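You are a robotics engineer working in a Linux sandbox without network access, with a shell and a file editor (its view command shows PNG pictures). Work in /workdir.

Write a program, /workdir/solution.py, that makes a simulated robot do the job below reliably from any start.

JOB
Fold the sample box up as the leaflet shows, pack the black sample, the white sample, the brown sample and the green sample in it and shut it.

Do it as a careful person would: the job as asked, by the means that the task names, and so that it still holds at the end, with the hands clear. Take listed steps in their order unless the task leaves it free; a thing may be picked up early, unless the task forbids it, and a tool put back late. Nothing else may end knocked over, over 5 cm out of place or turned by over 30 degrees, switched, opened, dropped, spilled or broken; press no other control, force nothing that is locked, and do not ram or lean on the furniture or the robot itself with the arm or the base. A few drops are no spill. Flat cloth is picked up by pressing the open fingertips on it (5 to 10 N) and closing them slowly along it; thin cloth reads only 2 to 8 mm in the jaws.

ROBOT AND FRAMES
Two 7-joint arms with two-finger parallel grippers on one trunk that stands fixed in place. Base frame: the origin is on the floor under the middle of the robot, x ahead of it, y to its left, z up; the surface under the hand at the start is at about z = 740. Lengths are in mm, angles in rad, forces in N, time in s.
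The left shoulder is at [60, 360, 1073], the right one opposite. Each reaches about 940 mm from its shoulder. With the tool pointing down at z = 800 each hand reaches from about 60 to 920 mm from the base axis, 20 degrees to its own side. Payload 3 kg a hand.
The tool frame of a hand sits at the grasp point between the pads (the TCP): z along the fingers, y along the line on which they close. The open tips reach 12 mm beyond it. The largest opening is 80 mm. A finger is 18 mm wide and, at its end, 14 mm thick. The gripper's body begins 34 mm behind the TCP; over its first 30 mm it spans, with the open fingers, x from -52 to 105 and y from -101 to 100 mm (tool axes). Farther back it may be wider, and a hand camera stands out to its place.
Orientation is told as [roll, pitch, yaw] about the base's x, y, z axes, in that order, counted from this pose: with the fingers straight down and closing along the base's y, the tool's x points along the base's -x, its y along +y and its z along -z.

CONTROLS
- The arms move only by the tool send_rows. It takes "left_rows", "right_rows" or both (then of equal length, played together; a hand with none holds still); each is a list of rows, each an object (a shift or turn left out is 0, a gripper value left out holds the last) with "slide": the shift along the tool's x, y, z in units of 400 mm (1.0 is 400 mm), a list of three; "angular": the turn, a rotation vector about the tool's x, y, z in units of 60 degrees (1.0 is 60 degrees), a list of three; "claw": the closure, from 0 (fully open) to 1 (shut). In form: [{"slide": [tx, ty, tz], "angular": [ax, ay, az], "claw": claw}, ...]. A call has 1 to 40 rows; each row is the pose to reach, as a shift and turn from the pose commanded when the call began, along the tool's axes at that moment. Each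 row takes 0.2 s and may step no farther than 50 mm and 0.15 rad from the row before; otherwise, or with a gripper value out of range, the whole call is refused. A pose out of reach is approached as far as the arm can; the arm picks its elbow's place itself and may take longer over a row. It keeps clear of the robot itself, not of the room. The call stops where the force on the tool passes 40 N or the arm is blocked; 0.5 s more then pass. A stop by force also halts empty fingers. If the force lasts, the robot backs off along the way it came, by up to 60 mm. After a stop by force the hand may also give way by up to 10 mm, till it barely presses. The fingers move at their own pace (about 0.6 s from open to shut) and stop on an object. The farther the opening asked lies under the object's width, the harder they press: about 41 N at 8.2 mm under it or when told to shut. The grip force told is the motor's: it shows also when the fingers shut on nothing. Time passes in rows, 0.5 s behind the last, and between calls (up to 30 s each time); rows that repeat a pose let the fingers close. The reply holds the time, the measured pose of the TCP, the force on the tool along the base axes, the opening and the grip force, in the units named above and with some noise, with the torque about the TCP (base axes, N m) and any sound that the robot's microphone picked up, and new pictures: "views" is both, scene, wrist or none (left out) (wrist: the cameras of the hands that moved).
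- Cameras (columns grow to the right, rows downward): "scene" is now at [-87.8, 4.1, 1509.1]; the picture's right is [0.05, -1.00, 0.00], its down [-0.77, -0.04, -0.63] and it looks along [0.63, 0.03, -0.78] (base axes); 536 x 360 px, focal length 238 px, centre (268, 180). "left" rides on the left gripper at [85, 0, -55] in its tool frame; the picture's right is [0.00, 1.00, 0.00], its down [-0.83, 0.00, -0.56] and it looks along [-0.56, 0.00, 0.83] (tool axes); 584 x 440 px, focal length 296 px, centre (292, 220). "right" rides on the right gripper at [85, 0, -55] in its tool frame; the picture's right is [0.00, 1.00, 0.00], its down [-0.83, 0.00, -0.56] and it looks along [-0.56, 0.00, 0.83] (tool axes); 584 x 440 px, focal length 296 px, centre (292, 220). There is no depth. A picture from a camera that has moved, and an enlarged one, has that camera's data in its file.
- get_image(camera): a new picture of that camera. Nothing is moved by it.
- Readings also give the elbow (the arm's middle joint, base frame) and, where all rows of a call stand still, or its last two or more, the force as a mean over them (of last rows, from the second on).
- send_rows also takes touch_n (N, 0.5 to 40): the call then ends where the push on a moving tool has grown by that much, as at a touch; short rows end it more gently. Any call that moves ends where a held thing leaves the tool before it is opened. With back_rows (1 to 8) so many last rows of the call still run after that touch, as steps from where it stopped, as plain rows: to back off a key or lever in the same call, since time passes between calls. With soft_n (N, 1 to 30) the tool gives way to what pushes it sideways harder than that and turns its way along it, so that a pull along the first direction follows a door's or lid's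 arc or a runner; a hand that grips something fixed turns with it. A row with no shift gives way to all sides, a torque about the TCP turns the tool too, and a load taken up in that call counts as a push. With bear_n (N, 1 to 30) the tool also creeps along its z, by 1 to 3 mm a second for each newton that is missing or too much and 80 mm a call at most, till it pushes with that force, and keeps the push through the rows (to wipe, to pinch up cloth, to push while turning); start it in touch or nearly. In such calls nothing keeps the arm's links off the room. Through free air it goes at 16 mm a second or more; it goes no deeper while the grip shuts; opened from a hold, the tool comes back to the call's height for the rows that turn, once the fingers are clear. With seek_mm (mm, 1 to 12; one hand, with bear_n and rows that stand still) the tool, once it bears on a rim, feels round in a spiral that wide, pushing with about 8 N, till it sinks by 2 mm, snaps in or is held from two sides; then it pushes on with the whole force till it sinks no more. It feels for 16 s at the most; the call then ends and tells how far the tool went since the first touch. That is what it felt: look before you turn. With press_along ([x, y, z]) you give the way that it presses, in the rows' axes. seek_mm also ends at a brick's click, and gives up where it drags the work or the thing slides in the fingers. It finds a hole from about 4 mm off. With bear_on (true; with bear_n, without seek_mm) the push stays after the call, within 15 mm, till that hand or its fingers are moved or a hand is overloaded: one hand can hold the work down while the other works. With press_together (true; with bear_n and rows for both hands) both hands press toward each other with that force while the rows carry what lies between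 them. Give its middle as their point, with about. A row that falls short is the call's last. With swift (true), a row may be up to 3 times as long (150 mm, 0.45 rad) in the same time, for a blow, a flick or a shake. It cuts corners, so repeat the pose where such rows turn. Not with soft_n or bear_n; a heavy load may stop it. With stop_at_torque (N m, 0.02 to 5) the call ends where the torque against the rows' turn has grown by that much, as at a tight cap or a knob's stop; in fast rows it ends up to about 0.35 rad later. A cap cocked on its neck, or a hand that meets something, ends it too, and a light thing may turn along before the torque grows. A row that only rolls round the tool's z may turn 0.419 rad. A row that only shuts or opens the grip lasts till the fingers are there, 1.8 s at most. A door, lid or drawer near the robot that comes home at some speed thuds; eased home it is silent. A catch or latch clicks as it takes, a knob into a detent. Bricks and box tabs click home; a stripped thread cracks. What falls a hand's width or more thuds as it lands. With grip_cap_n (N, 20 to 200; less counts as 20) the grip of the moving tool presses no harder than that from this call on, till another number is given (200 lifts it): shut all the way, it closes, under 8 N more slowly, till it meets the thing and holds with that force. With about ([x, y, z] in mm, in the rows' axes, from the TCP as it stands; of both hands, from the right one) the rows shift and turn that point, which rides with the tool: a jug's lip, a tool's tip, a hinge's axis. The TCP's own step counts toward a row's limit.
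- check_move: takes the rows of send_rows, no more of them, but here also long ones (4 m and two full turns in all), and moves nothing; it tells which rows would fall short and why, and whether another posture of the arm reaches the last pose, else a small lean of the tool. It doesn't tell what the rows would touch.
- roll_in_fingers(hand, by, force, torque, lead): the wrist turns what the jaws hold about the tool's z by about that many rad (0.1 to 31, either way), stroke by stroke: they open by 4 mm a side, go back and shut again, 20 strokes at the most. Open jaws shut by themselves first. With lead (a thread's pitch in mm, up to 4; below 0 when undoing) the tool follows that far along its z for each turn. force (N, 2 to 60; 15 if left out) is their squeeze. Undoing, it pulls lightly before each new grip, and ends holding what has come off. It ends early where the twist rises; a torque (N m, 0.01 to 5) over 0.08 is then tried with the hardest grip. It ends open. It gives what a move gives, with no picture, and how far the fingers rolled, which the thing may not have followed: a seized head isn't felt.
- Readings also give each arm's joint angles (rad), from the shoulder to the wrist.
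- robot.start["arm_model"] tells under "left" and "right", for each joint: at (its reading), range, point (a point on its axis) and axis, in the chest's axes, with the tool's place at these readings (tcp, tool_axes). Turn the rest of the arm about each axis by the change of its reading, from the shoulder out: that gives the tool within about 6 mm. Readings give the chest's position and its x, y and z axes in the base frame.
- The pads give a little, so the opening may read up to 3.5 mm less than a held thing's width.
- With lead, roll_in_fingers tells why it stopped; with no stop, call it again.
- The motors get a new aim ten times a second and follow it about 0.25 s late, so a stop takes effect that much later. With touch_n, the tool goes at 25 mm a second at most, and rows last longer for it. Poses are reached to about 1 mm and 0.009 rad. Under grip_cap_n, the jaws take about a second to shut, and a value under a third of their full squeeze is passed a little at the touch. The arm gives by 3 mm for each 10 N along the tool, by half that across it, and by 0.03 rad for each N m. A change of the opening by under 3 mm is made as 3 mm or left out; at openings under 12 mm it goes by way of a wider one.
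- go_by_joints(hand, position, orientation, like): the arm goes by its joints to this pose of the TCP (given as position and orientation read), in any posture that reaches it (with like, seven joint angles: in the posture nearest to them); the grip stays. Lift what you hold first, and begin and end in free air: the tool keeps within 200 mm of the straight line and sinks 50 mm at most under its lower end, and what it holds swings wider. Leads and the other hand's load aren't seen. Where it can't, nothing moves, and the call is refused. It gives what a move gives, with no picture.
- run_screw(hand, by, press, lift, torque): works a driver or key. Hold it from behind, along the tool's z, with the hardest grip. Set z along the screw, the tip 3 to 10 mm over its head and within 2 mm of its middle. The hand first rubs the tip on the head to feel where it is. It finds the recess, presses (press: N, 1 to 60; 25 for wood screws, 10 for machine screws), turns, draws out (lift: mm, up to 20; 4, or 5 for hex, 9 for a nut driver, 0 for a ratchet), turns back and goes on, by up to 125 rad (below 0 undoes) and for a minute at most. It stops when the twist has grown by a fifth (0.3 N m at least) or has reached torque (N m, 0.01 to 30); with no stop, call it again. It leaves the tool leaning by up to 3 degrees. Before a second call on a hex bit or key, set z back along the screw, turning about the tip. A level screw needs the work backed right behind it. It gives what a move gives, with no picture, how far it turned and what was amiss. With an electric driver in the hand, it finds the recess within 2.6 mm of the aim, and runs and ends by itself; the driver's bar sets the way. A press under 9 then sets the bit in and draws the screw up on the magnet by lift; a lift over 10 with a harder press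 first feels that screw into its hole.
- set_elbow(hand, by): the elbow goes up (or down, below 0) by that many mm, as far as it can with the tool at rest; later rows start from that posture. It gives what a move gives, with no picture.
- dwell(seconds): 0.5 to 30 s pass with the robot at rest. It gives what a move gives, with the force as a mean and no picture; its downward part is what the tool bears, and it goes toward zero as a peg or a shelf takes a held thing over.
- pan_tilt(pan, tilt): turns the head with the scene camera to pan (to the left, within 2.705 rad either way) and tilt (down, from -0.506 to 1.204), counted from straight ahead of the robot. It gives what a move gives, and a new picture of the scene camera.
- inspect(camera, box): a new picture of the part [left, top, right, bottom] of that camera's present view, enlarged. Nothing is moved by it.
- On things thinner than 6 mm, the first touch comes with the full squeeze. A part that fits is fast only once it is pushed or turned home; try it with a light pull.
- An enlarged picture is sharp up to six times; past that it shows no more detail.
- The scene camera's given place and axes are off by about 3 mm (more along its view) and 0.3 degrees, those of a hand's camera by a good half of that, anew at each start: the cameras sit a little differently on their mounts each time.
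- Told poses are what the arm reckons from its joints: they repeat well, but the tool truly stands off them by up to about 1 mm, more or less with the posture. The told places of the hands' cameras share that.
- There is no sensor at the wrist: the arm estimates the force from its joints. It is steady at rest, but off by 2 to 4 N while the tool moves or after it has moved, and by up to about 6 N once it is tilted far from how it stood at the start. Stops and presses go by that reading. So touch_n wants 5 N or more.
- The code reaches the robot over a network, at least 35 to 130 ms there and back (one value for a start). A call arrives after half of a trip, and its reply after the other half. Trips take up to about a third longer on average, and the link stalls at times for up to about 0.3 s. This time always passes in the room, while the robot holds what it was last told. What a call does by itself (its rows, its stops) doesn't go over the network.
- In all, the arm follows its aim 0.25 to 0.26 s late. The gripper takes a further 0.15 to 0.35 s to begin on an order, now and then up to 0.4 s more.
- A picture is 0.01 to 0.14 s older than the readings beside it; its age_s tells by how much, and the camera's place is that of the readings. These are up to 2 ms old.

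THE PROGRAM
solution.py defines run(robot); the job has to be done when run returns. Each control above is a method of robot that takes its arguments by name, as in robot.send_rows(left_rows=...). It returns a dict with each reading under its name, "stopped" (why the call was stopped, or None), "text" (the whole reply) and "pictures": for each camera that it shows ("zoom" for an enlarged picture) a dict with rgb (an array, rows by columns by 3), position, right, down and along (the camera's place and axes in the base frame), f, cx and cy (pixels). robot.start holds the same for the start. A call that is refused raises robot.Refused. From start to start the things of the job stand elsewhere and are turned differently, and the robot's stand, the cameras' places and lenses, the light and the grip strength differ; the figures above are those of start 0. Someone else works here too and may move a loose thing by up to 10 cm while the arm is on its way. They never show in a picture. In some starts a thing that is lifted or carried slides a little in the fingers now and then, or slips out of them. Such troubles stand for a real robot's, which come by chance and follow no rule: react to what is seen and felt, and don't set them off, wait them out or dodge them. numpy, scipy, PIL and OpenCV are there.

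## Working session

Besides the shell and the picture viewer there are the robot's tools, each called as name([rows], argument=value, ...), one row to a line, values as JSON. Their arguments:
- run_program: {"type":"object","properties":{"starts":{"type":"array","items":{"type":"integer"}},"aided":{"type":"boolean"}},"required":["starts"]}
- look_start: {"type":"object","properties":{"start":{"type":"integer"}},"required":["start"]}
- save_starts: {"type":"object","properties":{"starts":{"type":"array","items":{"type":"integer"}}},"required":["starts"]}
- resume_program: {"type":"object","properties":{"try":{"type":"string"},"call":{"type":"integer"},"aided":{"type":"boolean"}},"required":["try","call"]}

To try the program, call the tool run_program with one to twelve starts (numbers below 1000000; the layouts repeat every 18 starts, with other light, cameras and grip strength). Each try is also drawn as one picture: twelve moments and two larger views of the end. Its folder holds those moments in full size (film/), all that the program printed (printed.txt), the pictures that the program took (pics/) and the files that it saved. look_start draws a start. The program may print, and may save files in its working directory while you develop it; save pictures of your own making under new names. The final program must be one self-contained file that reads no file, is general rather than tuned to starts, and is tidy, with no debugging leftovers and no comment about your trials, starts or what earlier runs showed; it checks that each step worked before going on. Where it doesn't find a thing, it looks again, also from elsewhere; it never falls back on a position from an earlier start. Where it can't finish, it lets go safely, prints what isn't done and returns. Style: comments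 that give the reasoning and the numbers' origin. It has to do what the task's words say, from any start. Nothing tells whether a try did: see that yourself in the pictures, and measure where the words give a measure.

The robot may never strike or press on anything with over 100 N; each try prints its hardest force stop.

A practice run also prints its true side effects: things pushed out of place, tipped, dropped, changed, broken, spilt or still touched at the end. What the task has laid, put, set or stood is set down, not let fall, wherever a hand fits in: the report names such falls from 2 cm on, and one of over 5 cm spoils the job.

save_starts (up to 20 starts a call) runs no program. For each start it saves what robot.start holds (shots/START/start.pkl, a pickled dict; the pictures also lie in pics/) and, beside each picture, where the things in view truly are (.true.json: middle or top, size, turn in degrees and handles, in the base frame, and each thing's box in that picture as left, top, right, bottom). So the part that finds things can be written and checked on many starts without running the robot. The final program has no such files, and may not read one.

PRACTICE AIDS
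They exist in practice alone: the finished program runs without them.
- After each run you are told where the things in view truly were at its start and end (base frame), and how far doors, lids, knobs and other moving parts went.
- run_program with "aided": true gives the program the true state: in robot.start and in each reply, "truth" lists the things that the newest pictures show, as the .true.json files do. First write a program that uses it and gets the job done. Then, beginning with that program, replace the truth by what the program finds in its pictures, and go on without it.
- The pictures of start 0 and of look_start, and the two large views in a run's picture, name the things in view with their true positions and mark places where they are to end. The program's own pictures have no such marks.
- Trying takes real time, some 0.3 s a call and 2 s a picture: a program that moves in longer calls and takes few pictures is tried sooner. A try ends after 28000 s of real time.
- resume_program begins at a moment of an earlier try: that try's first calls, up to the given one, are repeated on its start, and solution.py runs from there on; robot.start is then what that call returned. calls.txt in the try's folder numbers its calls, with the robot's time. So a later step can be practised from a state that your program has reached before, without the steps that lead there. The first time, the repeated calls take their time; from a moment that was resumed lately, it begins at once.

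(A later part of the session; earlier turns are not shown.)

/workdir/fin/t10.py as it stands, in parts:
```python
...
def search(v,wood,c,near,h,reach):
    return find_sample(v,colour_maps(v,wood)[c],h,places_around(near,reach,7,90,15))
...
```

```bash
cd /workdir/runs; awk '/STEP .*black sample/{p=1} p' 115_start144/log.txt | cut -c1-210 | grep -v -E "^ (LOOK|AROUND)" | head -230
```

```text
STEP #370 t=688 black sample ['right'] room 22 elbows (-25,535,1335) (-25,-534,1336)
  #371 692 send_ 14  R(129.7,215.5,101.4) F(2,1,2) w60.1  
 SAMPLE #372 p95 black right reach 140 h12 0.85 (674,-133,-83) err(-0.7,0.6,1.0) z12 h3 0.61 (674,-131,-86) err(1.3,0.4,-2.0) z12
  #373 694 send_ 4  R(171.7,220.7,63.5) F(-0,2,3) w60.1  
  #374 698 send_ 19 {'touch_n': 10} R(169.9,218.9,28.1) F(-2,-0,1) w60.1  
  #375 700 send_ 3 {'grip_cap_n': 200} R(170.3,219.4,28.2) F(-1,-1,2) w44.9  
  #376 701 send_ 3  R(170.4,219.9,71.9) F(-0,1,-2) w44.9  
  #377 704 send_ 10  R(150.1,-19.4,71.7) F(-1,1,0) w44.9  
 SEAT #378 p96 True 0.37
  #379 705 send_ 3  R(59.9,-20.1,72.8) F(-0,1,-0) w44.9  
  #380 706 send_ 3  R(59.9,-20.3,72.6) F(-0,-0,3) w52.8  
DROPPED black 55 0
PRINT #380 Trouble with the black sample: left the tool (test)
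  #381 708 send_ 3  R(61.2,-20.0,132.2) F(0,-0,3) w52.8  
  #382 712 send_ 15  R(593.6,-51.7,190.6) F(2,0,1) w0.0  
  #383 714 go_by  {'hand': 'right'} L(-526.6,-56.8,190.1) F(-1,-1,3) w0.0 R(594.0,-51.6,190.1) F(-1,-1,2) w0.0  
 SAMPLE #386 p99 black scene reach 21 h12 0.02 (652,-108,-3) err(-54.4,-31.3,88.0) z12
 SAMPLE #387 p100 black scene reach 235 h3 0.92 (433,-21,-92) err(0.1,0.4,-1.0) z3
STEP #389 t=714 black sample ['right'] room 22 elbows (-25,535,1335) (-25,-535,1335)
  #390 719 send_ 14  R(20.5,-19.2,99.1) F(0,1,1) w60.4  
 SAMPLE #391 p101 black right reach 140 h12 0.78 (432,-29,89) err(7.6,-1.0,0.0) z3 h3 0.77 (432,-22,88) err(1.3,-1.1,-1.0) z3
  #392 721 send_ 4  R(67.9,-21.1,62.2) F(-1,-0,1) w52.5  
  #393 725 send_ 19 {'touch_n': 10} R(68.5,-22.0,26.5) F(-0,0,-0) w52.5  
  #394 726 send_ 3 {'grip_cap_n': 200} R(68.5,-22.1,26.6) F(-1,0,0) w44.6  
  #395 728 send_ 3  R(68.8,-22.0,70.8) F(-2,0,0) w44.6  
  #396 729 send_ 4  R(-35.2,-17.0,70.1) F(-2,0,1) w44.6  
 SEAT #397 p102 False 0.07
  #398 730 send_ 3  R(-34.9,-17.5,125.8) F(-1,1,-0) w44.6  
  #399 732 send_ 4  R(68.7,-20.6,125.8) F(0,2,0) w44.6  
  #400 740 send_ 40 {'touch_n': 6} R(68.5,-20.3,48.8) F(1,-1,-0) w44.6  
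  #401 744 send_ 13 {'touch_n': 6} R(68.2,-20.7,26.6) F(-1,-0,2) w44.6 STOP stopped in row 13 (right hand): the force on the tool changed by as much as was asked; the commanded pose now  
  #402 745 send_ 3  R(68.2,-20.7,26.6) F(-1,-0,2) w53.5  
PRINT #402 Trouble with the black sample: it has slid in the fingers
  #403 747 send_ 6  R(69.2,-20.9,130.0) F(-1,-0,-0) w53.5  
  #404 752 send_ 15  R(593.8,-53.9,189.8) F(1,0,0) w0.0  
  #405 755 go_by  {'hand': 'right'} L(-526.2,-56.9,190.4) F(1,1,2) w0.0 R(594.1,-51.7,190.3) F(-1,1,2) w0.0  
 SAMPLE #408 p105 black scene reach 21 h12 0.02 (653,-121,4) err(-57.6,-11.4,-85.0) z12
 SAMPLE #409 p106 black scene reach 235 h3 0.94 (432,-20,88) err(0.4,-0.8,-1.0) z3
STEP #411 t=755 black sample ['right'] room 22 elbows (-25,536,1335) (-25,-535,1336)
  #412 760 send_ 14  R(19.4,-19.7,100.8) F(-1,-0,1) w60.1  
 SAMPLE #413 p107 black right reach 140 h12 0.73 (432,-27,85) err(7.4,-0.7,-4.0) z3 h3 0.77 (432,-21,88) err(1.4,-1.4,-1.0) z3
  #414 763 send_ 4  R(60.9,-22.3,62.6) F(0,0,3) w53.1  
  #415 768 send_ 24 {'touch_n': 10} R(61.1,-22.5,18.3) F(-1,1,2) w53.1  
  #416 770 send_ 3 {'grip_cap_n': 200} R(61.1,-22.6,18.5) F(-1,0,2) w44.6  
  #417 771 send_ 4  R(61.2,-22.5,71.6) F(-1,1,-2) w44.6  
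  #418 773 send_ 4  R(-36.4,-20.3,71.5) F(-2,1,0) w44.6  
  #421 775 send_ 7 {'touch_n': 6} R(-36.3,-20.1,42.9) F(1,-0,-0) w44.6  
  #422 779 send_ 16 {'touch_n': 6} R(-35.6,-19.7,18.4) F(1,0,2) w44.6 STOP stopped in row 16 (right hand): the force on the tool changed by as much as was asked; the commanded pose now  
  #423 781 send_ 3  R(-35.5,-19.7,18.4) F(0,1,2) w49.8  
  #424 782 send_ 4  R(-35.5,-20.1,89.8) F(-0,1,0) w49.8  
  #425 787 send_ 20  R(593.5,-41.8,190.1) F(2,1,0) w0.0  
STEP #430 t=787 white sample ['right'] room 22 elbows (-25,536,1335) (-36,-558,1314)
  #431 792 send_ 13  R(132.9,146.0,99.3) F(0,2,2) w60.4  
 SAMPLE #432 p113 white right reach 140 h12 1.00 (596,-137,-91) err(-0.6,0.1,0.0) z12 h3 0.63 (597,-131,-90) err(4.7,-1.3,1.0) z12
  #433 794 send_ 4  R(163.7,146.3,61.8) F(-1,1,1) w60.4  
  #434 798 send_ 19 {'touch_n': 10} R(164.5,145.8,26.1) F(-2,1,4) w60.4  
  #435 800 send_ 3 {'grip_cap_n': 200} R(164.5,145.9,26.2) F(-2,2,3) w44.9  
  #436 801 send_ 3  R(164.1,145.9,70.3) F(-1,1,-1) w44.9  
  #437 803 send_ 7  R(150.3,-20.0,70.2) F(1,-0,1) w44.9  
 SEAT #438 p114 True 0.54
  #439 804 send_ 4  R(59.0,-20.6,70.4) F(-0,1,0) w44.9  
  #440 806 send_ 3  R(59.3,-20.5,70.0) F(-1,1,1) w53.1  
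DROPPED white 64 0
PRINT #440 Trouble with the white sample: left the tool (test)
  #441 807 send_ 3  R(59.2,-19.8,129.3) F(-1,1,1) w53.1  
  #442 811 send_ 15  R(595.2,-44.3,189.6) F(-1,0,0) w0.0  
  #443 812 go_by  {'hand': 'right'} L(-526.0,-58.5,190.2) F(-1,-1,0) w0.0 R(594.9,-43.6,190.6) F(0,-1,2) w0.0  
 SAMPLE #446 p117 white scene reach 21 h12 0.22 (540,-45,-78) err(88.1,-41.0,11.0) z12
 SAMPLE #447 p118 white scene reach 187 h3 0.72 (429,-28,89) err(-0.6,-1.0,0.0) z3
 SAMPLE #447 p118 brown scene reach 21 h12 0.41 (508,-127,2) err(9.3,-13.0,-89.0) z12
 SAMPLE #448 p119 brown scene reach 197 h3 0.72 (523,-142,91) err(2.6,4.9,0.0) z12
STEP #450 t=812 white sample ['right'] room 20 elbows (-25,536,1334) (-26,-536,1335)
  #451 818 send_ 14  R(28.3,-20.0,97.5) F(2,1,2) w60.1  
 SAMPLE #452 p120 white right reach 140 h12 0.63 (433,-37,-90) err(-7.8,-2.6,1.0) z3 h3 0.89 (430,-30,-91) err(-1.4,0.3,0.0) z3
  #453 819 send_ 4  R(61.0,-20.1,59.8) F(-0,-0,3) w53.1  
  #454 825 send_ 24 {'touch_n': 10} R(59.3,-20.7,15.6) F(0,0,1) w53.1  
  #455 826 send_ 3 {'grip_cap_n': 200} R(59.3,-20.9,15.5) F(0,0,2) w45.2  
  #456 828 send_ 4  R(60.0,-20.9,68.7) F(1,1,-1) w45.2  
  #457 828 send_ 1  R(36.9,-18.2,68.6) F(1,-0,-1) w45.2  
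 SEAT #458 p121 True 0.23
  #461 831 send_ 7 {'touch_n': 6} R(37.0,-18.0,39.8) F(1,1,0) w45.2  
  #462 835 send_ 16 {'touch_n': 6} R(35.9,-19.9,15.4) F(1,0,3) w45.2 STOP stopped in row 16 (right hand): the force on the tool changed by as much as was asked; the commanded pose now  
  #463 836 send_ 3  R(36.0,-19.9,15.4) F(1,1,2) w49.2  
  #464 838 send_ 4  R(36.4,-19.7,89.9) F(-1,1,1) w49.2  
  #465 843 send_ 15  R(593.2,-42.1,190.1) F(-0,0,2) w0.0  
 SAMPLE #468 p126 brown scene reach 21 h12 0.41 (503,-128,2) err(14.6,-12.5,-89.0) z12
 SAMPLE #469 p127 brown scene reach 197 h3 0.70 (524,-142,89) err(1.6,5.7,-2.0) z12
STEP #471 t=843 brown sample ['right'] room 20 elbows (-26,537,1334) (-30,-544,1327)
  #472 848 send_ 12  R(139.2,73.8,100.1) F(0,-0,3) w60.4  
 SAMPLE #473 p128 brown right reach 140 h12 0.83 (519,-142,91) err(1.7,0.7,0.0) z12 h3 0.62 (517,-142,-91) err(-1.7,0.7,-2.0) z12
  #474 849 send_ 4  R(179.5,68.9,62.1) F(-1,1,1) w60.4  
  #475 854 send_ 19 {'touch_n': 10} R(179.8,69.1,26.9) F(0,2,2) w60.4  
  #476 856 send_ 3 {'grip_cap_n': 200} R(179.9,69.1,27.0) F(0,4,3) w44.6  
  #477 857 send_ 3  R(180.2,69.1,70.1) F(1,2,-1) w44.6  
  #478 858 send_ 3  R(149.2,47.1,70.7) F(-0,0,-1) w44.6  
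 SEAT #479 p129 True 0.38
  #480 860 send_ 4  R(54.5,47.5,70.7) F(-1,-0,-0) w44.6  
  #481 861 send_ 3  R(54.4,47.5,70.4) F(-2,-0,2) w52.8  
DROPPED brown 50 0
PRINT #481 Trouble with the brown sample: left the tool (test)
  #482 862 send_ 3  R(55.0,47.8,129.4) F(-0,3,-0) w52.8  
  #483 866 send_ 16  R(594.3,-44.4,190.2) F(-1,0,0) w0.0  
  #484 867 go_by  {'hand': 'right'} L(-525.9,-59.8,190.2) F(-2,1,1) w0.0 R(594.4,-43.4,190.4) F(0,-0,2) w0.0  
 SAMPLE #487 p132 brown scene reach 21 h12 0.02 (487,-71,56) err(53.7,22.8,-33.0) z3
 SAMPLE #488 p133 brown scene reach 197 h3 0.80 (499,-15,95) err(0.8,1.0,6.0) z3
STEP #490 t=867 brown sample ['right'] room 20 elbows (-26,537,1334) (-26,-535,1335)
  #491 872 send_ 15  R(13.9,43.6,99.2) F(-1,0,1) w59.7  
 SAMPLE #492 p134 brown right reach 140 h12 0.72 (496,-22,-93) err(-7.9,2.0,-2.0) z3 h3 0.86 (499,-17,-91) err(-2.7,-1.1,0.0) z3
  #493 874 send_ 4  R(56.6,47.0,61.1) F(0,1,2) w52.8  
  #494 877 send_ 24 {'touch_n': 10} R(53.6,47.4,50.0) F(-3,-0,3) w52.8 STOP stopped in row 10 (right hand): the force on the tool changed by as much as was asked; the commanded pose now  
  #495 879 send_ 2  R(54.1,47.6,89.4) F(-1,-1,1) w52.8  
  #496 880 send_ 2  R(14.2,44.6,99.7) F(0,1,1) w59.7  
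 SAMPLE #497 p135 brown right reach 140 h12 0.58 (499,-21,-87) err(-6.2,-0.7,4.0) z3 h3 0.73 (499,-17,-89) err(-2.5,-0.7,2.0) z3
  #498 882 send_ 3  R(28.2,46.6,61.3) F(-1,-0,1) w52.8  
  #499 887 send_ 24 {'touch_n': 10} R(26.4,46.9,16.8) F(1,-0,2) w52.8  
  #500 889 send_ 3 {'grip_cap_n': 200} R(26.6,47.0,16.9) F(3,-1,6) w45.2  
  #501 890 send_ 3  R(26.6,46.5,69.8) F(0,0,1) w45.2  
  #502 892 send_ 4  R(113.3,36.1,69.7) F(-0,-1,0) w45.2  
  #503 894 send_ 25 {'touch_n': 6} R(114.0,37.0,58.4) F(-2,1,2) w45.2 STOP stopped in row 9 (right hand): the force on the tool changed by as much as was asked; the commanded pose now l 
  #504 895 send_ 3  R(113.0,36.8,58.3) F(-2,1,2) w54.1  
  #505 896 send_ 2  R(113.8,36.3,90.1) F(-1,-0,2) w54.1  
  #506 897 send_ 2  R(103.1,29.8,100.1) F(0,0,1) w60.1  
 SAMPLE #507 p136 brown right reach 140 h12 0.52 (497,-106,-59) err(-1.7,2.3,-2.0) z29 h3 0.44 (494,-105,-57) err(0.5,5.0,0.0) z29
  #508 899 send_ 2  R(103.2,29.9,100.0) F(0,-0,1) w60.1  
 SAMPLE #509 p137 brown right reach 140 h12 0.50 (498,-105,-60) err(-1.4,0.9,-3.0) z29 h3 0.44 (479,-83,-54) err(27.4,4.2,3.0) z29
  #510 901 send_ 5  R(164.6,14.5,99.6) F(0,1,2) w60.1  
 SAMPLE #511 p138 brown right reach 140 h12 0.40 (499,-78,-48) err(18.0,-18.0,9.0) z29 h3 0.44 (497,-63,-57) err(34.1,-21.0,0.0) z29
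  #512 903 send_ 5  R(4.3,13.8,99.9) F(1,1,3) w60.1  
 SAMPLE #513 p139 brown right reach 140 h12 0.13 (323,113,-36) err(110.6,34.6,55.0) z3 h3 0.14 (327,35,-92) err(36.1,105.0,-1.0) z3
  #514 905 send_ 5  R(103.8,30.2,100.4) F(0,-0,1) w60.1  
 SAMPLE #515 p140 brown right reach 21 h12 0.51 (497,-105,-58) err(-1.1,2.5,-1.0) z29 h3 0.46 (478,-82,-54) err(28.8,4.4,3.0) z29
  #516 907 send_ 4  R(142.8,47.7,61.8) F(-0,-0,2) w60.1  
  #517 910 send_ 19 {'touch_n': 10} R(142.9,49.2,44.1) F(-0,-0,2) w60.1 STOP stopped in row 14 (right hand): the force on the tool changed by as much as was asked; the commanded pose now  
  #518 911 send_ 3  R(142.7,48.5,90.1) F(-1,-0,3) w60.1  
  #519 912 send_ 2  R(103.7,30.6,100.3) F(-1,0,1) w60.1  
 SAMPLE #520 p141 brown right reach 140 h12 0.50 (498,-106,-59) err(-2.1,1.7,-2.0) z29 h3 0.46 (479,-83,-54) err(27.3,4.2,3.0) z29
  #521 914 send_ 2  R(103.8,30.7,100.2) F(-0,-0,1) w60.1  
 SAMPLE #522 p142 brown right reach 140 h12 0.52 (498,-105,-59) err(-1.5,1.3,-2.0) z29 h3 0.47 (479,-83,-54) err(27.3,4.2,3.0) z29
  #523 916 send_ 5  R(165.8,14.7,99.0) F(-0,1,4) w60.1  
 SAMPLE #524 p143 brown right reach 140 h12 0.38 (507,-116,39) err(1.2,16.1,-84.0) z29 h3 0.43 (510,-103,25) err(-10.8,5.3,82.0) z29
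  #525 919 send_ 5  R(5.5,14.8,100.2) F(-0,1,0) w60.1  
 SAMPLE #526 p144 brown right reach 140 h12 0.15 (319,120,-33) err(119.6,24.7,58.0) z3 h3 0.11 (327,50,91) err(24.5,-106.1,2.0) z3
  #527 921 send_ 5  R(105.1,30.6,100.0) F(-0,0,1) w60.1  
 SAMPLE #528 p145 brown right reach 21 h12 0.51 (497,-106,-58) err(-2.2,2.3,-1.0) z29 h3 0.49 (479,-83,-56) err(27.2,5.2,1.0) z29
  #529 922 send_ 3  R(120.7,33.6,61.4) F(-0,1,2) w53.1  
  #530 924 send_ 19 {'touch_n': 10} R(119.2,34.5,56.4) F(0,-0,2) w53.1 STOP stopped in row 7 (right hand): the force on the tool changed by as much as was asked; the commanded pose now l 
  #531 926 send_ 2  R(119.0,33.5,89.6) F(1,0,1) w53.1  
  #532 927 send_ 2  R(104.1,29.5,99.5) F(-0,1,1) w60.1  
 SAMPLE #533 p146 brown right reach 140 h12 0.52 (497,-106,-59) err(-2.3,2.7,-2.0) z29 h3 0.47 (478,-84,-54) err(26.6,5.0,3.0) z29
  #534 928 send_ 2  R(104.1,29.5,99.4) F(-0,1,1) w60.1  
 SAMPLE #535 p147 brown right reach 140 h12 0.48 (485,-93,-53) err(15.9,4.0,4.0) z29 h3 0.44 (494,-106,-55) err(-0.3,4.8,2.0) z29
  #536 930 send_ 5  R(165.2,14.8,99.8) F(-0,1,1) w60.1  
 SAMPLE #537 p148 brown right reach 140 h12 0.37 (498,-116,81) err(13.3,1.7,-42.0) z29 h3 0.39 (492,-65,-69) err(38.0,-8.1,-12.0) z29
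  #538 932 send_ 5  R(4.6,14.2,98.7) F(0,1,1) w60.1  
 SAMPLE #539 p149 brown right reach 140 h12 0.14 (319,118,-34) err(118.0,28.5,57.0) z3 h3 0.08 (328,85,-92) err(5.6,105.2,-1.0) z3
  #540 934 send_ 5  R(103.9,29.9,100.3) F(-0,0,3) w60.1  
 SAMPLE #541 p150 brown right reach 21 h12 0.54 (497,-106,-59) err(-2.1,2.2,-2.0) z29 h3 0.49 (476,-84,-53) err(28.1,6.1,4.0) z29
  #542 936 send_ 5  R(159.5,58.8,62.1) F(-2,-1,3) w53.1  
  #543 941 send_ 19 {'touch_n': 10} R(160.5,59.9,26.2) F(2,1,1) w53.1  
  #544 942 send_ 3 {'grip_cap_n': 200} R(160.6,60.0,26.4) F(2,1,1) w45.2  
  #545 944 send_ 3  R(160.8,59.4,70.6) F(2,2,-0) w45.2  
  #546 944 send_ 1  R(153.5,62.1,70.3) F(1,0,0) w45.2  
  #547 950 send_ 25 {'touch_n': 6} R(153.6,62.1,30.8) F(2,0,0) w45.2 STOP stopped in row 23 (right hand): the force on the tool changed by as much as was asked; the commanded pose now  
  #548 951 send_ 3  R(153.5,62.1,30.7) F(1,0,2) w54.1  
  #549 952 send_ 3  R(153.7,61.9,89.9) F(-1,2,2) w54.1  
  #550 954 send_ 3  R(104.4,30.4,100.3) F(-0,1,1) w60.1  
 SAMPLE #551 p151 brown right reach 140 h12 0.53 (487,-83,-60) err(18.5,4.0,4.0) z30 h3 0.47 (480,-75,-57) err(29.3,4.9,7.0) z30
  #552 955 send_ 2  R(103.9,30.5,100.1) F(1,-0,3) w60.1  
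 SAMPLE #553 p152 brown right reach 140 h12 0.53 (499,-99,-65) err(-1.2,2.1,-1.0) z30 h3 0.43 (496,-99,-61) err(0.2,4.6,3.0) z30
  #554 957 send_ 5  R(165.0,15.1,99.8) F(1,1,1) w60.1  
 SAMPLE #555 p153 brown right reach 140 h12 0.43 (498,-63,-61) err(30.4,-14.6,3.0) z30 h3 0.38 (498,-55,-58) err(36.9,-21.0,6.0) z30
  #556 959 send_ 5  R(5.3,14.4,100.2) F(2,1,2) w60.1  
 SAMPLE #557 p154 brown right reach 140 h12 0.15 (325,115,-2) err(108.7,-35.6,89.0) z3 h3 0.17 (328,33,93) err(-43.6,-100.9,4.0) z3
  #558 962 send_ 5  R(104.1,30.5,100.0) F(-1,0,2) w60.1  
 SAMPLE #559 p155 brown right reach 21 h12 0.51 (487,-84,-59) err(18.3,4.6,5.0) z30 h3 0.45 (496,-98,-62) err(0.9,4.6,2.0) z30
  #560 963 send_ 2  R(87.8,17.6,99.7) F(-1,2,1) w60.1  
 SAMPLE #561 p156 brown right reach 21 h12 0.54 (490,-88,-57) err(13.1,3.0,7.0) z30 h3 0.35 (482,-74,36) err(1.3,-29.0,-80.0) z30
PRINT #561 Trouble with the brown sample: there is no room for the fingers beside it
  #562 964 send_ 2  R(88.3,17.4,130.4) F(1,1,3) w60.1  
  #563 968 send_ 15  R(595.7,-44.0,188.6) F(0,2,0) w0.0  
 SAMPLE #566 p159 brown scene reach 21 h12 0.60 (510,-96,-83) err(0.2,-9.6,-19.0) z30
STEP #568 t=968 brown sample ['right'] room 20 elbows (-27,538,1333) (-28,-542,1329)
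  #569 972 send_ 13  R(93.9,54.1,99.9) F(-0,-1,3) w59.7  
 SAMPLE #570 p160 brown right reach 140 h12 0.51 (490,-83,-60) err(17.0,1.6,4.0) z30 h3 0.46 (485,-73,-63) err(27.9,2.8,1.0) z30
  #571 974 send_ 5  R(103.9,30.1,100.2) F(-1,0,1) w59.7  
 SAMPLE #572 p161 brown right reach 140 h12 0.51 (499,-99,-66) err(-1.5,1.4,-2.0) z30 h3 0.48 (481,-77,-57) err(27.4,5.4,7.0) z30
  #573 976 send_ 5  R(165.4,14.5,100.0) F(-1,0,2) w59.7  
 SAMPLE #574 p162 brown right reach 140 h12 0.41 (498,-63,-61) err(30.6,-14.4,3.0) z30 h3 0.37 (497,-55,-57) err(36.8,-19.9,7.0) z30
  #575 978 send_ 5  R(4.7,14.2,100.3) F(0,0,1) w59.7  
 SAMPLE #576 p163 brown right reach 140 h12 0.14 (320,118,-34) err(116.2,28.2,57.0) z3 h3 0.14 (329,26,-87) err(35.9,100.0,4.0) z3
  #577 980 send_ 4  R(94.9,54.7,100.2) F(1,2,2) w59.7  
 SAMPLE #578 p164 brown right reach 21 h12 0.49 (499,-98,-66) err(-0.6,1.1,-2.0) z30 h3 0.46 (495,-68,-64) err(28.2,-8.4,0.0) z30
  #579 981 send_ 5  R(136.7,50.4,62.1) F(1,0,3) w59.7  
  #580 985 send_ 19 {'touch_n': 10} R(135.2,51.1,43.7) F(-1,2,4) w59.7 STOP stopped in row 14 (right hand): the force on the tool changed by as much as was asked; the commanded pose now  
  #581 986 send_ 3  R(136.1,51.3,89.5) F(-1,1,1) w59.7  
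  #582 987 send_ 4  R(94.8,54.8,100.0) F(-0,1,1) w59.7  
 SAMPLE #583 p165 brown right reach 140 h12 0.50 (498,-99,-64) err(-0.5,2.7,0.0) z30 h3 0.48 (495,-68,-65) err(28.3,-7.9,-1.0) z30
  #584 989 send_ 5  R(104.2,30.5,99.7) F(0,0,3) w59.7  
 SAMPLE #585 p166 brown right reach 140 h12 0.50 (498,-99,-66) err(-1.0,2.7,-2.0) z30 h3 0.43 (491,-69,-60) err(28.6,-6.5,4.0) z30
  #586 991 send_ 5  R(165.8,14.6,99.6) F(2,1,1) w59.7  
 SAMPLE #587 p167 brown right reach 140 h12 0.41 (498,-64,-62) err(30.3,-13.4,2.0) z30 h3 0.35 (499,-55,-63) err(38.4,-18.1,1.0) z30
  #588 994 send_ 5  R(4.8,14.8,100.0) F(1,1,2) w59.7  
 SAMPLE #589 p168 brown right reach 140 h12 0.16 (328,123,-8) err(109.7,-32.3,83.0) z3 h3 0.09 (320,123,-20) err(121.6,-6.1,71.0) z3
  #590 996 send_ 4  R(94.8,54.7,99.7) F(1,1,1) w59.7  
 SAMPLE #591 p169 brown right reach 21 h12 0.46 (499,-101,-61) err(-2.8,2.5,3.0) z30 h3 0.42 (494,-69,-65) err(28.2,-6.5,-1.0) z30
  #592 998 send_ 5  R(112.8,36.9,61.2) F(-1,2,2) w52.8  
  #593 1000 send_ 19 {'touch_n': 10} R(112.8,37.5,56.1) F(2,1,3) w52.5 STOP stopped in row 7 (right hand): the force on the tool changed by as much as was asked; the commanded pose now l 
  #594 1001 send_ 2  R(113.4,37.1,90.1) F(1,1,2) w52.8  
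  #595 1002 send_ 4  R(94.5,54.5,99.7) F(1,1,1) w59.7  
 SAMPLE #596 p170 brown right reach 140 h12 0.51 (489,-86,-60) err(15.9,2.2,3.0) z30 h3 0.43 (495,-70,-62) err(27.4,-10.3,1.0) z30
  #597 1004 send_ 5  R(104.3,30.7,100.2) F(-0,1,3) w59.7  
 SAMPLE #598 p171 brown right reach 140 h12 0.55 (487,-86,-59) err(17.5,4.0,4.0) z30 h3 0.45 (494,-100,-60) err(1.2,4.8,3.0) z30
  #599 1006 send_ 2  R(90.8,18.2,99.7) F(-1,-0,2) w59.7  
 SAMPLE #600 p172 brown right reach 140 h12 0.48 (489,-89,-62) err(13.8,4.2,1.0) z30 h3 0.44 (478,-77,34) err(5.0,-29.8,-83.0) z30
  #601 1008 send_ 5  R(165.2,14.9,100.4) F(-1,2,2) w59.7  
 SAMPLE #602 p173 brown right reach 140 h12 0.42 (498,-67,-65) err(29.6,-13.1,-2.0) z30 h3 0.33 (502,-102,-102) err(-2.5,-4.0,-39.0) z30
  #603 1010 send_ 5  R(5.1,15.0,99.2) F(-0,2,1) w59.7  
 SAMPLE #604 p174 brown right reach 140 h12 0.17 (325,123,-9) err(112.8,-30.0,82.0) z3 h3 0.14 (328,32,-90) err(37.4,103.1,1.0) z3
  #605 1012 send_ 4  R(95.3,54.4,99.7) F(1,-0,1) w59.7  
 SAMPLE #606 p175 brown right reach 21 h12 0.52 (489,-86,-58) err(16.3,2.2,5.0) z30 h3 0.42 (500,-98,-69) err(0.6,-1.2,-6.0) z30
  #607 1014 send_ 5  R(91.2,18.7,99.2) F(-1,-0,2) w59.7  
 SAMPLE #608 p176 brown right reach 21 h12 0.48 (484,-82,33) err(3.7,-22.7,-84.0) z30 h3 0.42 (486,-88,-58) err(16.5,5.2,5.0) z30
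  #609 1017 send_ 13  R(129.2,13.0,62.2) F(0,2,1) w52.8  
  #610 1019 send_ 19 {'touch_n': 10} R(129.8,12.9,56.8) F(2,1,2) w52.5 STOP stopped in row 5 (right hand): the force on the tool changed by as much as was asked; the commanded pose now l 
  #611 1020 send_ 2  R(129.4,13.4,90.1) F(0,0,1) w52.8  
  #612 1022 send_ 9  R(94.0,54.5,99.8) F(-0,1,0) w59.7  
 SAMPLE #613 p177 brown right reach 140 h12 0.51 (497,-101,-60) err(-1.2,2.7,3.0) z30 h3 0.42 (496,-70,-60) err(26.2,-11.9,3.0) z30
  #614 1024 send_ 5  R(103.1,31.4,99.7) F(-1,-0,2) w59.7  
 SAMPLE #615 p178 brown right reach 140 h12 0.54 (498,-101,-64) err(-1.5,2.3,-1.0) z30 h3 0.45 (479,-77,-56) err(29.2,4.5,7.0) z30
  #616 1026 send_ 5  R(164.7,15.6,100.1) F(-1,1,1) w59.7  
```

```bash
cd /workdir/runs; for s in 144 5 9; do echo == $s; awk '/STEP .*black sample/{p=1} p' 115_start$s/log.txt | grep -E "AROUND|^PRINT|DROPPED" | sed 's/leaflet.*board/board/; s/edge ([^)]*)//' | cut -c1-170; done; grep -n "def find_board" -B2 -A32 ../fin/f3_vision.py; grep -n "def find_sample" -A32 ../fin/f3_vision.py
```

```text
== 144
DROPPED black 55 0
PRINT #380 Trouble with the black sample: left the tool (test)
 AROUND p100 board (547,-136,92)  samples bl(433,-21,-92) wh(594,-136,-93) br(517,-140,91) gr(440,-144,-83) (0,2,1,0) cpu 0.7
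PRINT #402 Trouble with the black sample: it has slid in the fingers
 AROUND p106 board (547,-136,92)  samples bl(432,-20,88) wh(594,-136,87) br(517,-140,-89) gr(440,-143,-82) (1,2,1,1) cpu 0.7
 AROUND p112 board (555,-140,90)  samples wh(595,-136,89) br(517,-140,-89) gr(439,-144,98) (1,1,1) cpu 0.2
DROPPED white 64 0
PRINT #440 Trouble with the white sample: left the tool (test)
 AROUND p119 board (533,-79,122)  samples wh(429,-28,89) br(523,-142,91) gr(439,-144,-82) (1,6,1) cpu 0.8
 AROUND p127 board (533,-79,122)  samples br(524,-142,89) gr(439,-144,-82) (6,1) cpu 0.4
DROPPED brown 50 0
PRINT #481 Trouble with the brown sample: left the tool (test)
 AROUND p133 board (533,-79,122)  samples br(499,-15,95) gr(439,-144,-82) (1,1) cpu 0.5
PRINT #561 Trouble with the brown sample: there is no room for the fingers beside it
 AROUND p159 board (533,-79,122)  samples br(510,-96,-83) gr(440,-144,-83) (10,0) cpu 0.2
PRINT #640 Trouble with the brown sample: there is no room for the fingers beside it
 AROUND p193 board (533,-79,122)  samples gr(439,-143,-81) (1) cpu 0.5
 AROUND p216 board (533,-79,122)  samples gr(439,-144,-82) (1) cpu 0.1
DROPPED green 60 0
PRINT #725 Trouble with the green sample: left the tool (test)
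 AROUND p222 board (533,-79,122)  samples gr(495,-28,88) (6) cpu 0.5
 AROUND p233 board (533,-79,122)  samples  () cpu 0.1
== 5
DROPPED black 55 0
PRINT #380 Trouble with the black sample: left the tool (test)
 AROUND p99 board (404,-53,-78)  samples bl(470,91,-97) wh(369,-64,-82) br(444,-46,-79) gr(520,-28,-71) (0,1,1,1) cpu 0.7
PRINT #402 Trouble with the black sample: it has slid in the fingers
 AROUND p105 board (404,-53,-78)  samples bl(469,91,82) wh(369,-65,-80) br(444,-46,-79) gr(520,-28,-72) (1,2,1,1) cpu 0.7
 AROUND p111 board (404,-53,-78)  samples wh(369,-64,-82) br(444,-46,-79) gr(520,-28,-71) (1,1,1) cpu 0.2
DROPPED white 64 0
PRINT #441 Trouble with the white sample: left the tool (test)
 AROUND p117 board (396,-49,-82)  samples br(444,-46,-79) gr(519,-28,-72) (1,2) cpu 0.6
PRINT #458 Trouble with the white sample: it is not to be seen
 AROUND p125 board (396,-57,-76)  samples wh(470,79,83) br(444,-46,-79) gr(520,-28,-74) (1,1,1) cpu 0.6
 AROUND p132 board (396,-57,-76)  samples br(445,-46,-79) gr(520,-28,-74) (2,1) cpu 0.2
DROPPED brown 50 0
PRINT #497 Trouble with the brown sample: left the tool (test)
 AROUND p138 board (396,-57,-76)  samples br(536,84,87) gr(520,-28,-74) (3,1) cpu 0.5
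PRINT #528 Trouble with the brown sample: there is no room for the fingers beside it
 AROUND p147 board (396,-57,-76)  samples br(535,84,-93) gr(520,-28,-74) (3,1) cpu 0.5
PRINT #559 Trouble with the brown sample: there is no room for the fingers beside it
 AROUND p156 board (396,-57,-76)  samples br(536,83,85) gr(520,-28,-74) (4,1) cpu 0.6
PRINT #590 Trouble with the brown sample: there is no room for the fingers beside it
 AROUND p165 board (396,-57,-76)  samples br(536,83,-95) gr(520,-28,-74) (4,1) cpu 0.4
 AROUND p175 board (396,-57,-76)  samples gr(520,-28,-74) (1) cpu 0.1
DROPPED green 60 0
PRINT #646 Trouble with the green sample: left the tool (test)
 AROUND p181 board (396,-57,-76)  samples gr(538,74,78) (4) cpu 0.5
 AROUND p190 board (396,-57,-76)  samples  () cpu 0.1
== 9
DROPPED black 55 0
PRINT #363 Trouble with the black sample: left the tool (test)
 AROUND p94 board (659,-137,-114)  samples bl(489,25,80) wh(630,-129,64) br(702,-160,66) gr(774,-187,73) (1,2,2,3) cpu 0.6
PRINT #385 Trouble with the black sample: it has slid in the fingers
 AROUND p100 board (659,-137,-114)  samples bl(489,26,80) wh(630,-129,65) br(702,-159,65) gr(774,-188,72) (1,2,2,2) cpu 0.6
 AROUND p106 board (659,-137,-114)  samples wh(631,-129,64) br(702,-159,65) gr(773,-187,72) (1,2,3) cpu 0.3
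DROPPED white 64 0
PRINT #423 Trouble with the white sample: left the tool (test)
 AROUND p112 board (659,-133,-116)  samples wh(487,17,82) br(702,-159,66) gr(773,-188,74) (2,2,3) cpu 0.6
 AROUND p119 board (659,-133,-116)  samples br(702,-159,65) gr(773,-188,74) (2,3) cpu 0.2
DROPPED brown 50 0
PRINT #462 Trouble with the brown sample: left the tool (test)
 AROUND p125 board (659,-133,-116)  samples br(555,21,88) gr(773,-188,72) (1,3) cpu 0.5
 AROUND p135 board (659,-133,-116)  samples gr(773,-188,74) (3) cpu 0.1
DROPPED green 60 0
PRINT #519 Trouble with the green sample: left the tool (test)
 AROUND p141 board (659,-133,-116)  samples gr(553,11,81) (0) cpu 0.6
 AROUND p148 board (659,-133,-116)  samples  () cpu 0.1
282-
283-
284:def find_board(view, maps, colours, places):
285-    """The board by the row of samples that lies on it."""
286-    top = grid(span(27, 13.5), span(14, 14), [BOARD[2] + SAMPLE[2]])[::2]
287-    slots = {colour: top + place_on_board(colour) for colour in colours}
288-
289-    def score(candidates):
290-        return sum(np.nan_to_num(view.read(maps[colour], placed(points, candidates))).mean(1)
291-                   for colour, points in slots.items()) / len(slots)
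292-
293-    place, _ = best_place(score, places)
294-    place, best = best_place(score, places_around(place, 16, 4, 8, 2))
295-    return Frame(*place), best
296-
297-
298-def top_score(view, likeness, height, places):
299-    """From 0 to 1, how far a sample's top at these places has the colour, and is veined: along
300-    points 7 apart, the brightness bends by a tenth on stone, and hardly at all on card."""
301-    points = placed(grid(span(15, 7.5), span(28, 7), [height + SAMPLE[2]])[:, (1, 0, 2)], places)
302-    rough = np.nan_to_num(np.abs(np.diff(view.read(view.logs[..., 1], points), 2)))
303-    return (np.nan_to_num(view.read(likeness, points)).mean(1)
304-            * np.minimum(np.median(rough, 1) / 0.1, 1))
305-
306-
307-def rim_score(view, height, width, places):
308-    """From 0 to 1, how far each edge of the top is a step in some colour, up or down.  One weak
309-    edge costs little, a missing one much: a shaded face may have almost the colour of the top."""
310-    steps = []
311-    for out in (vec(1, 0, 0), vec(-1, 0, 0), vec(0, 1, 0), vec(0, -1, 0)):
312-        rim = (out / 2 + np.linspace(-0.45, 0.45, 20)[:, None] * np.cross(UP, out) + UP) * SAMPLE
313-        apart = out * width * np.resize((1, 0.4, 0.7, 0.2), len(rim))[:, None]
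314-        inside, outside = (view.read(view.logs, placed(rim + height * UP + s * apart, places))
315-                           for s in (-1, 1))
316-        step = np.nan_to_num(np.clip(inside - outside, -0.3, 0.3)).mean(1) / 0.3
321:def find_sample(view, likeness, height, places):
322-    """The best of these places for a sample that lies flat at this height, sharpened on finer
323-    grids, and its score."""
324-    def score(width):
325-        return lambda part: (top_score(view, likeness, height, part)
326-                             * rim_score(view, height, width, part))
327-
328-    coloured = in_parts(lambda part: top_score(view, likeness, height, part), places)
329-    places = places[np.argsort(-coloured)[:3000]]
330-    found = []
331-    for place in places[np.argsort(-score(12)(places))[:4]]:
332-        for width, reach, step, swing, turn in ((7, 6, 2, 12, 4), (3.5, 2, 0.7, 3, 1)):
333-            place, best = best_place(score(width), places_around(place, reach, step, swing, turn))
334-        found.append((Frame(*place, height), best))
335-    return max(found, key=lambda one: one[1])
336-
337-
338-def sits_in_fingers(view, hand, middle):
339-    """Whether a held sample's middle is still within 9 of this place along the tool's x.  The
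340-    bottom and the sides of the end that faces the camera then show as sharp steps: about 0.15
341-    for white stone against white card, and more for the rest; a background stays under 0.1."""
342-    middles = grid(middle + span(9, 1), span(2, 1), np.arange(11))
343-    shares, steps = np.linspace(-0.8, 0.8, 12)[:, None], []
344-    for centre, along, out in (((1, 0, 1), (0, 1, 0), (0.5, 0, 0.5)),
345-                               ((1, 1, 0), (0, 0, 1), (0, 0.7, 0)),
346-                               ((1, -1, 0), (0, 0, 1), (0, -0.7, 0))):
347-        edge = middles[:, None] + (centre + shares * along) * SAMPLE / 2
348-        inside, outside = (view.read(view.logs, hand.point + (edge + s * vec(*out)) @ hand.axes.T)
349-                           for s in (-1, 1))
350-        steps.append(np.abs(np.median(np.nan_to_num(inside - outside), 1)).max(1))
351-    return np.min(steps, 0).max() > 0.125
```

```bash
cd /workdir/runs; python3 - <<'EOF'
import glob,re,numpy as np
# how much does the board estimate change between looks in all dev logs
for f in sorted(glob.glob('*/log.txt'),key=lambda s:int(s.split('_')[0])):
    B=[]
    for l in open(f):
        m=re.search(r'AROUND.*board \(([^)]*)\).*samples (.*?) ?\([^()]*\) cpu',l)
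        if m: B.append((np.array(eval(m.group(1)),float),m.group(2)))
    for (a,_),(b,s) in zip(B,B[1:]):
        if np.hypot(*(a-b)[:2])>12 or abs(a[2]-b[2])>6: print(f,a,b,s[:80])
EOF
```

```text
060_start7/log.txt [540. -68. 126.] [553. -72. 126.] bl(647,-6,129) wh(585,-50,121) br(519,-94,123) gr(456,-140,130)
065_start27/log.txt [ 672. -128. -116.] [ 659. -132. -114.] bl(564,-83,-111) wh(632,-117,-120) br(703,-152,-116) gr(770,-184,-109)
069_start43/log.txt [556. -68. 126.] [543. -72. 126.] bl(643,-3,126) wh(581,-48,120) br(515,-92,122) gr(452,-138,129)
069_start49/log.txt [ 476. -196.   78.] [ 475. -234.   84.] br(432,-224,85) gr(356,-216,91)
069_start49/log.txt [ 475. -234.   84.] [ 471. -222.   88.] br(432,-224,85) gr(356,-216,91)
080_start53/log.txt [ 631. -132.   76.] [ 639. -153.   80.] bl(754,-169,82) wh(677,-157,76) br(601,-144,77) gr(524,-131,-95)
080_start36/log.txt [ 544. -136.   94.] [ 557. -136.   92.] bl(674,-129,94) wh(596,-134,90) br(518,-137,-89) gr(440,-142,98)
085_start54/log.txt [ 544. -136.   92.] [ 557. -140.   94.] bl(672,-133,-86) wh(596,-136,89) br(517,-140,91) gr(440,-145,-82)
085_start64/log.txt [704. -88. -98.] [692. -84. -98.] wh(677,-83,77)
110_start120/log.txt [ 504. -252.  -78.] [ 500. -239.  -88.] wh(468,-219,-84) br(549,-246,95) gr(624,-236,103)
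110_start112/log.txt [ 671. -265.   58.] [ 684. -248.   70.] wh(734,-261,54) br(645,-249,55) gr(580,-206,62)
111_start111/log.txt [ 568. -168.   80.] [ 564. -154.   90.] wh(614,-136,76) br(528,-164,77) gr(452,-150,85)
111_start118/log.txt [700. -92. -98.] [ 709.  -84. -100.] bl(600,-70,83) wh(676,-82,77) br(752,-94,77) gr(829,-106,87)
111_start118/log.txt [ 705.  -88. -100.] [ 714.  -62. -112.] wh(686,-41,-102) br(753,-95,-99) gr(828,-106,-93)
111_start104/log.txt [ 556. -228.  -94.] [ 564. -199. -110.] wh(531,-184,83) br(603,-232,82) gr(679,-236,90)
113_start126/log.txt [ 564. -128.   94.] [ 555. -136.   94.] bl(673,-129,93) wh(596,-135,-90) br(517,-138,-88) gr(440,-143,-81)
115_start144/log.txt [ 560. -136.   92.] [ 547. -136.   92.] bl(672,-131,-86) wh(595,-135,-94) br(517,-140,91) gr(440,-143,-82)
115_start144/log.txt [ 555. -140.   90.] [533. -79. 122.] wh(429,-28,89) br(523,-142,91) gr(439,-144,-82)
```

```bash
cd /workdir/runs; awk '/DROPPED green/{p=1} /STEP .*lid/{p=0} p' 115_start9/log.txt | cut -c1-170 | grep -v -E "^ (LOOK|AROUND)" | head -50; echo ======; awk '/DROPPED brown/{p=1} /PRINT #528/{p=0} p' 115_start5/log.txt | cut -c1-170 | grep -v -E "^ (LOOK|AROUND)" | head -50; echo =====;  awk '/DROPPED white/{p=1} /PRINT #458/{p=0} p' 115_start5/log.txt | cut -c1-170 | grep -E "SAMPLE"
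```

```text
DROPPED green 60 0
PRINT #519 Trouble with the green sample: left the tool (test)
  #520 881 send_ 3  R(55.0,47.7,127.7) F(-0,0,-1) w53.2  
  #521 885 send_ 18  R(646.8,-21.8,189.5) F(-0,1,0) w0.0  
  #522 886 go_by  {'hand': 'right'} L(-461.5,-181.7,189.2) F(2,-1,0) w0.0 R(647.2,-22.6,189.5) F(-2,3,-0) w0.0  
 SAMPLE #525 p140 green scene reach 21 h12 0.00 (736,-213,-105) err(-168.8,-234.4,-8.0) z3
 SAMPLE #526 p141 green scene reach 260 h3 0.76 (553,11,81) err(0.2,0.4,-2.0) z3
STEP #528 t=886 green sample ['right'] room 23 elbows (-34,551,1320) (-24,-535,1336)
  #529 891 send_ 16  R(24.7,50.1,103.2) F(-3,-0,1) w60.2  
 SAMPLE #530 p142 green right reach 140 h12 0.70 (552,4,81) err(6.7,0.0,-2.0) z3 h3 0.60 (551,9,-99) err(-1.9,1.4,-2.0) z3
  #531 893 send_ 4  R(60.5,48.8,65.4) F(-0,2,3) w53.3  
  #532 896 send_ 19 {'touch_n': 10} R(61.3,49.3,53.3) F(-0,2,2) w53.4 STOP stopped in row 12 (right hand): the force on the tool changed by as much as was asked; the comm
  #533 897 send_ 2  R(61.5,48.1,88.9) F(-1,3,-1) w53.3  
  #534 899 send_ 2  R(24.7,46.6,99.4) F(-1,2,1) w60.2  
 SAMPLE #535 p143 green right reach 140 h12 0.69 (552,4,81) err(7.0,0.1,-2.0) z3 h3 0.63 (551,9,-99) err(-1.9,1.4,-2.0) z3
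  #536 900 send_ 3  R(42.2,46.4,61.2) F(-0,1,-1) w53.3  
  #537 904 send_ 19 {'touch_n': 10} R(41.8,47.8,43.3) F(-6,2,1) w53.4 STOP stopped in row 14 (right hand): the force on the tool changed by as much as was asked; the comm
  #538 905 send_ 3  R(42.3,47.8,88.6) F(-1,3,-2) w53.3  
  #539 906 send_ 2  R(25.3,48.2,99.2) F(-1,1,-1) w60.2  
 SAMPLE #540 p144 green right reach 140 h12 0.61 (551,4,-95) err(-7.1,0.7,2.0) z3 h3 0.65 (551,9,81) err(1.7,-0.4,-2.0) z3
  #541 908 send_ 5  R(85.5,44.5,61.2) F(-2,2,0) w53.3  
  #542 910 send_ 24 {'touch_n': 10} R(85.0,46.2,54.4) F(-1,1,3) w53.3 STOP stopped in row 8 (right hand): the force on the tool changed by as much as was asked; the comma
  #543 911 send_ 2  R(85.9,46.0,89.1) F(-2,0,-1) w53.3  
  #544 912 send_ 3  R(24.4,47.4,99.8) F(-2,4,-0) w60.2  
 SAMPLE #545 p145 green right reach 140 h12 0.65 (551,4,-96) err(-6.8,0.6,1.0) z3 h3 0.63 (551,9,-99) err(-1.6,0.4,-2.0) z3
  #546 916 send_ 13  R(66.1,45.7,61.5) F(-3,3,0) w80.0  
  #547 920 send_ 19 {'touch_n': 10} R(66.3,46.0,35.2) F(1,3,2) w80.0 STOP stopped in row 18 (right hand): the force on the tool changed by as much as was asked; the comma
  #548 921 send_ 3  R(66.7,45.8,89.4) F(-1,0,1) w80.0  
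  #549 924 send_ 12  R(24.7,47.9,99.3) F(0,1,0) w60.0  
 SAMPLE #550 p146 green right reach 140 h12 0.64 (551,4,84) err(6.9,-1.6,1.0) z3 h3 0.56 (555,10,78) err(0.4,2.5,-5.0) z3
  #551 930 send_ 18  R(646.4,-25.0,190.8) F(-2,2,-0) w0.0  
  #552 930 go_by  {'hand': 'right'} L(-462.6,-180.8,188.7) F(1,-0,-0) w0.0 R(646.1,-23.8,189.9) F(-0,3,0) w0.0  
======
DROPPED brown 50 0
PRINT #497 Trouble with the brown sample: left the tool (test)
  #498 884 send_ 3  R(55.7,46.3,128.2) F(1,-0,0) w52.9  
  #499 890 send_ 18  R(706.3,2.0,189.9) F(-0,-2,1) w0.0  
  #500 893 go_by  {'hand': 'right'} L(-401.5,-154.8,189.8) F(0,0,1) w0.0 R(706.1,2.7,189.5) F(1,-2,-1) w0.0  
 SAMPLE #503 p137 brown scene reach 21 h12 0.02 (460,-34,21) err(58.3,-15.0,-87.0) z12
 SAMPLE #504 p138 brown scene reach 224 h3 0.75 (536,84,87) err(2.7,1.2,5.0) z3
STEP #506 t=893 brown sample ['right'] room 27 elbows (-25,537,1334) (-24,-535,1336)
  #507 898 send_ 17  R(15.2,40.8,97.5) F(1,-2,-1) w60.3  
 SAMPLE #508 p139 brown right reach 140 h12 0.68 (533,79,80) err(8.5,-0.9,-2.0) z3 h3 0.86 (534,83,81) err(4.2,-0.6,-1.0) z3
  #509 900 send_ 4  R(56.3,42.1,60.1) F(-0,0,0) w53.1  
  #510 903 send_ 24 {'touch_n': 10} R(55.1,44.6,49.8) F(-2,-0,2) w53.4 STOP stopped in row 11 (right hand): the force on the tool changed by as much as was asked; the com
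  #511 905 send_ 3  R(56.8,43.9,89.3) F(2,0,-1) w53.1  
  #512 906 send_ 2  R(16.6,43.6,99.1) F(1,-1,-1) w60.3  
 SAMPLE #513 p140 brown right reach 140 h12 0.68 (532,79,80) err(8.4,-0.5,-2.0) z3 h3 0.85 (534,83,82) err(4.1,0.3,0.0) z3
  #514 907 send_ 3  R(29.0,44.0,61.1) F(-0,0,-0) w53.1  
  #515 912 send_ 24 {'touch_n': 10} R(27.7,44.9,34.2) F(1,-1,0) w53.1 STOP stopped in row 19 (right hand): the force on the tool changed by as much as was asked; the comm
  #516 913 send_ 3  R(28.4,44.0,89.2) F(0,-1,0) w53.1  
  #517 914 send_ 2  R(15.3,42.6,99.9) F(1,-1,0) w60.3  
 SAMPLE #518 p141 brown right reach 140 h12 0.68 (533,79,79) err(8.3,0.2,-3.0) z3 h3 0.84 (534,83,81) err(4.1,0.4,-1.0) z3
  #519 916 send_ 5  R(75.5,43.2,61.2) F(0,-1,-0) w53.1  
  #520 918 send_ 24 {'touch_n': 10} R(75.0,44.4,53.1) F(-0,-1,2) w53.1 STOP stopped in row 9 (right hand): the force on the tool changed by as much as was asked; the comm
  #521 920 send_ 2  R(75.6,44.2,89.5) F(1,-1,-0) w53.1  
  #522 921 send_ 3  R(15.0,43.1,99.1) F(2,-2,-0) w60.3  
 SAMPLE #523 p142 brown right reach 140 h12 0.75 (532,78,81) err(9.0,-0.5,-1.0) z3 h3 0.86 (533,84,81) err(3.4,-0.0,-1.0) z3
  #524 924 send_ 14  R(51.1,43.4,61.3) F(2,-1,1) w80.0  
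  #525 927 send_ 24 {'touch_n': 10} R(51.2,44.3,55.9) F(0,-1,3) w80.0 STOP stopped in row 9 (right hand): the force on the tool changed by as much as was asked; the comma
  #526 928 send_ 2  R(50.7,44.3,89.0) F(1,-0,0) w80.0  
  #527 931 send_ 13  R(15.0,43.7,100.2) F(-0,-0,-1) w60.0  
 SAMPLE #528 p143 brown right reach 140 h12 0.63 (533,81,82) err(5.6,-0.6,0.0) z3 h3 0.87 (534,83,-99) err(-3.5,-0.6,-1.0) z3
=====
 SAMPLE #447 p116 white scene reach 21 h12 0.00 (377,-70,28) err(70.6,-9.2,-73.0) z12
 SAMPLE #448 p117 white scene reach 227 h3 0.44 (480,66,-9) err(-11.8,11.9,89.0) z3
 SAMPLE #452 p118 white right reach 140 h12 0.27 (470,60,-86) err(-19.8,1.3,12.0) z3 h3 0.22 (478,64,-38) err(-16.5,7.5,60.0) z3
 SAMPLE #454 p119 white right reach 140 h12 0.24 (494,74,-55) err(-18.3,-16.0,43.0) z3 h3 0.21 (474,56,42) err(13.6,20.3,-40.0) z3
 SAMPLE #456 p120 white right reach 140 h12 0.47 (479,99,-98) err(19.9,-5.8,0.0) z3 h3 0.55 (461,93,-9) err(11.2,-10.9,89.0) z3
 SAMPLE #458 p121 white right reach 21 h12 0.00 (377,-66,6) err(68.5,14.3,85.0) z12 h3 0.00 (382,-64,13) err(65.1,4.9,-88.0) z12
```

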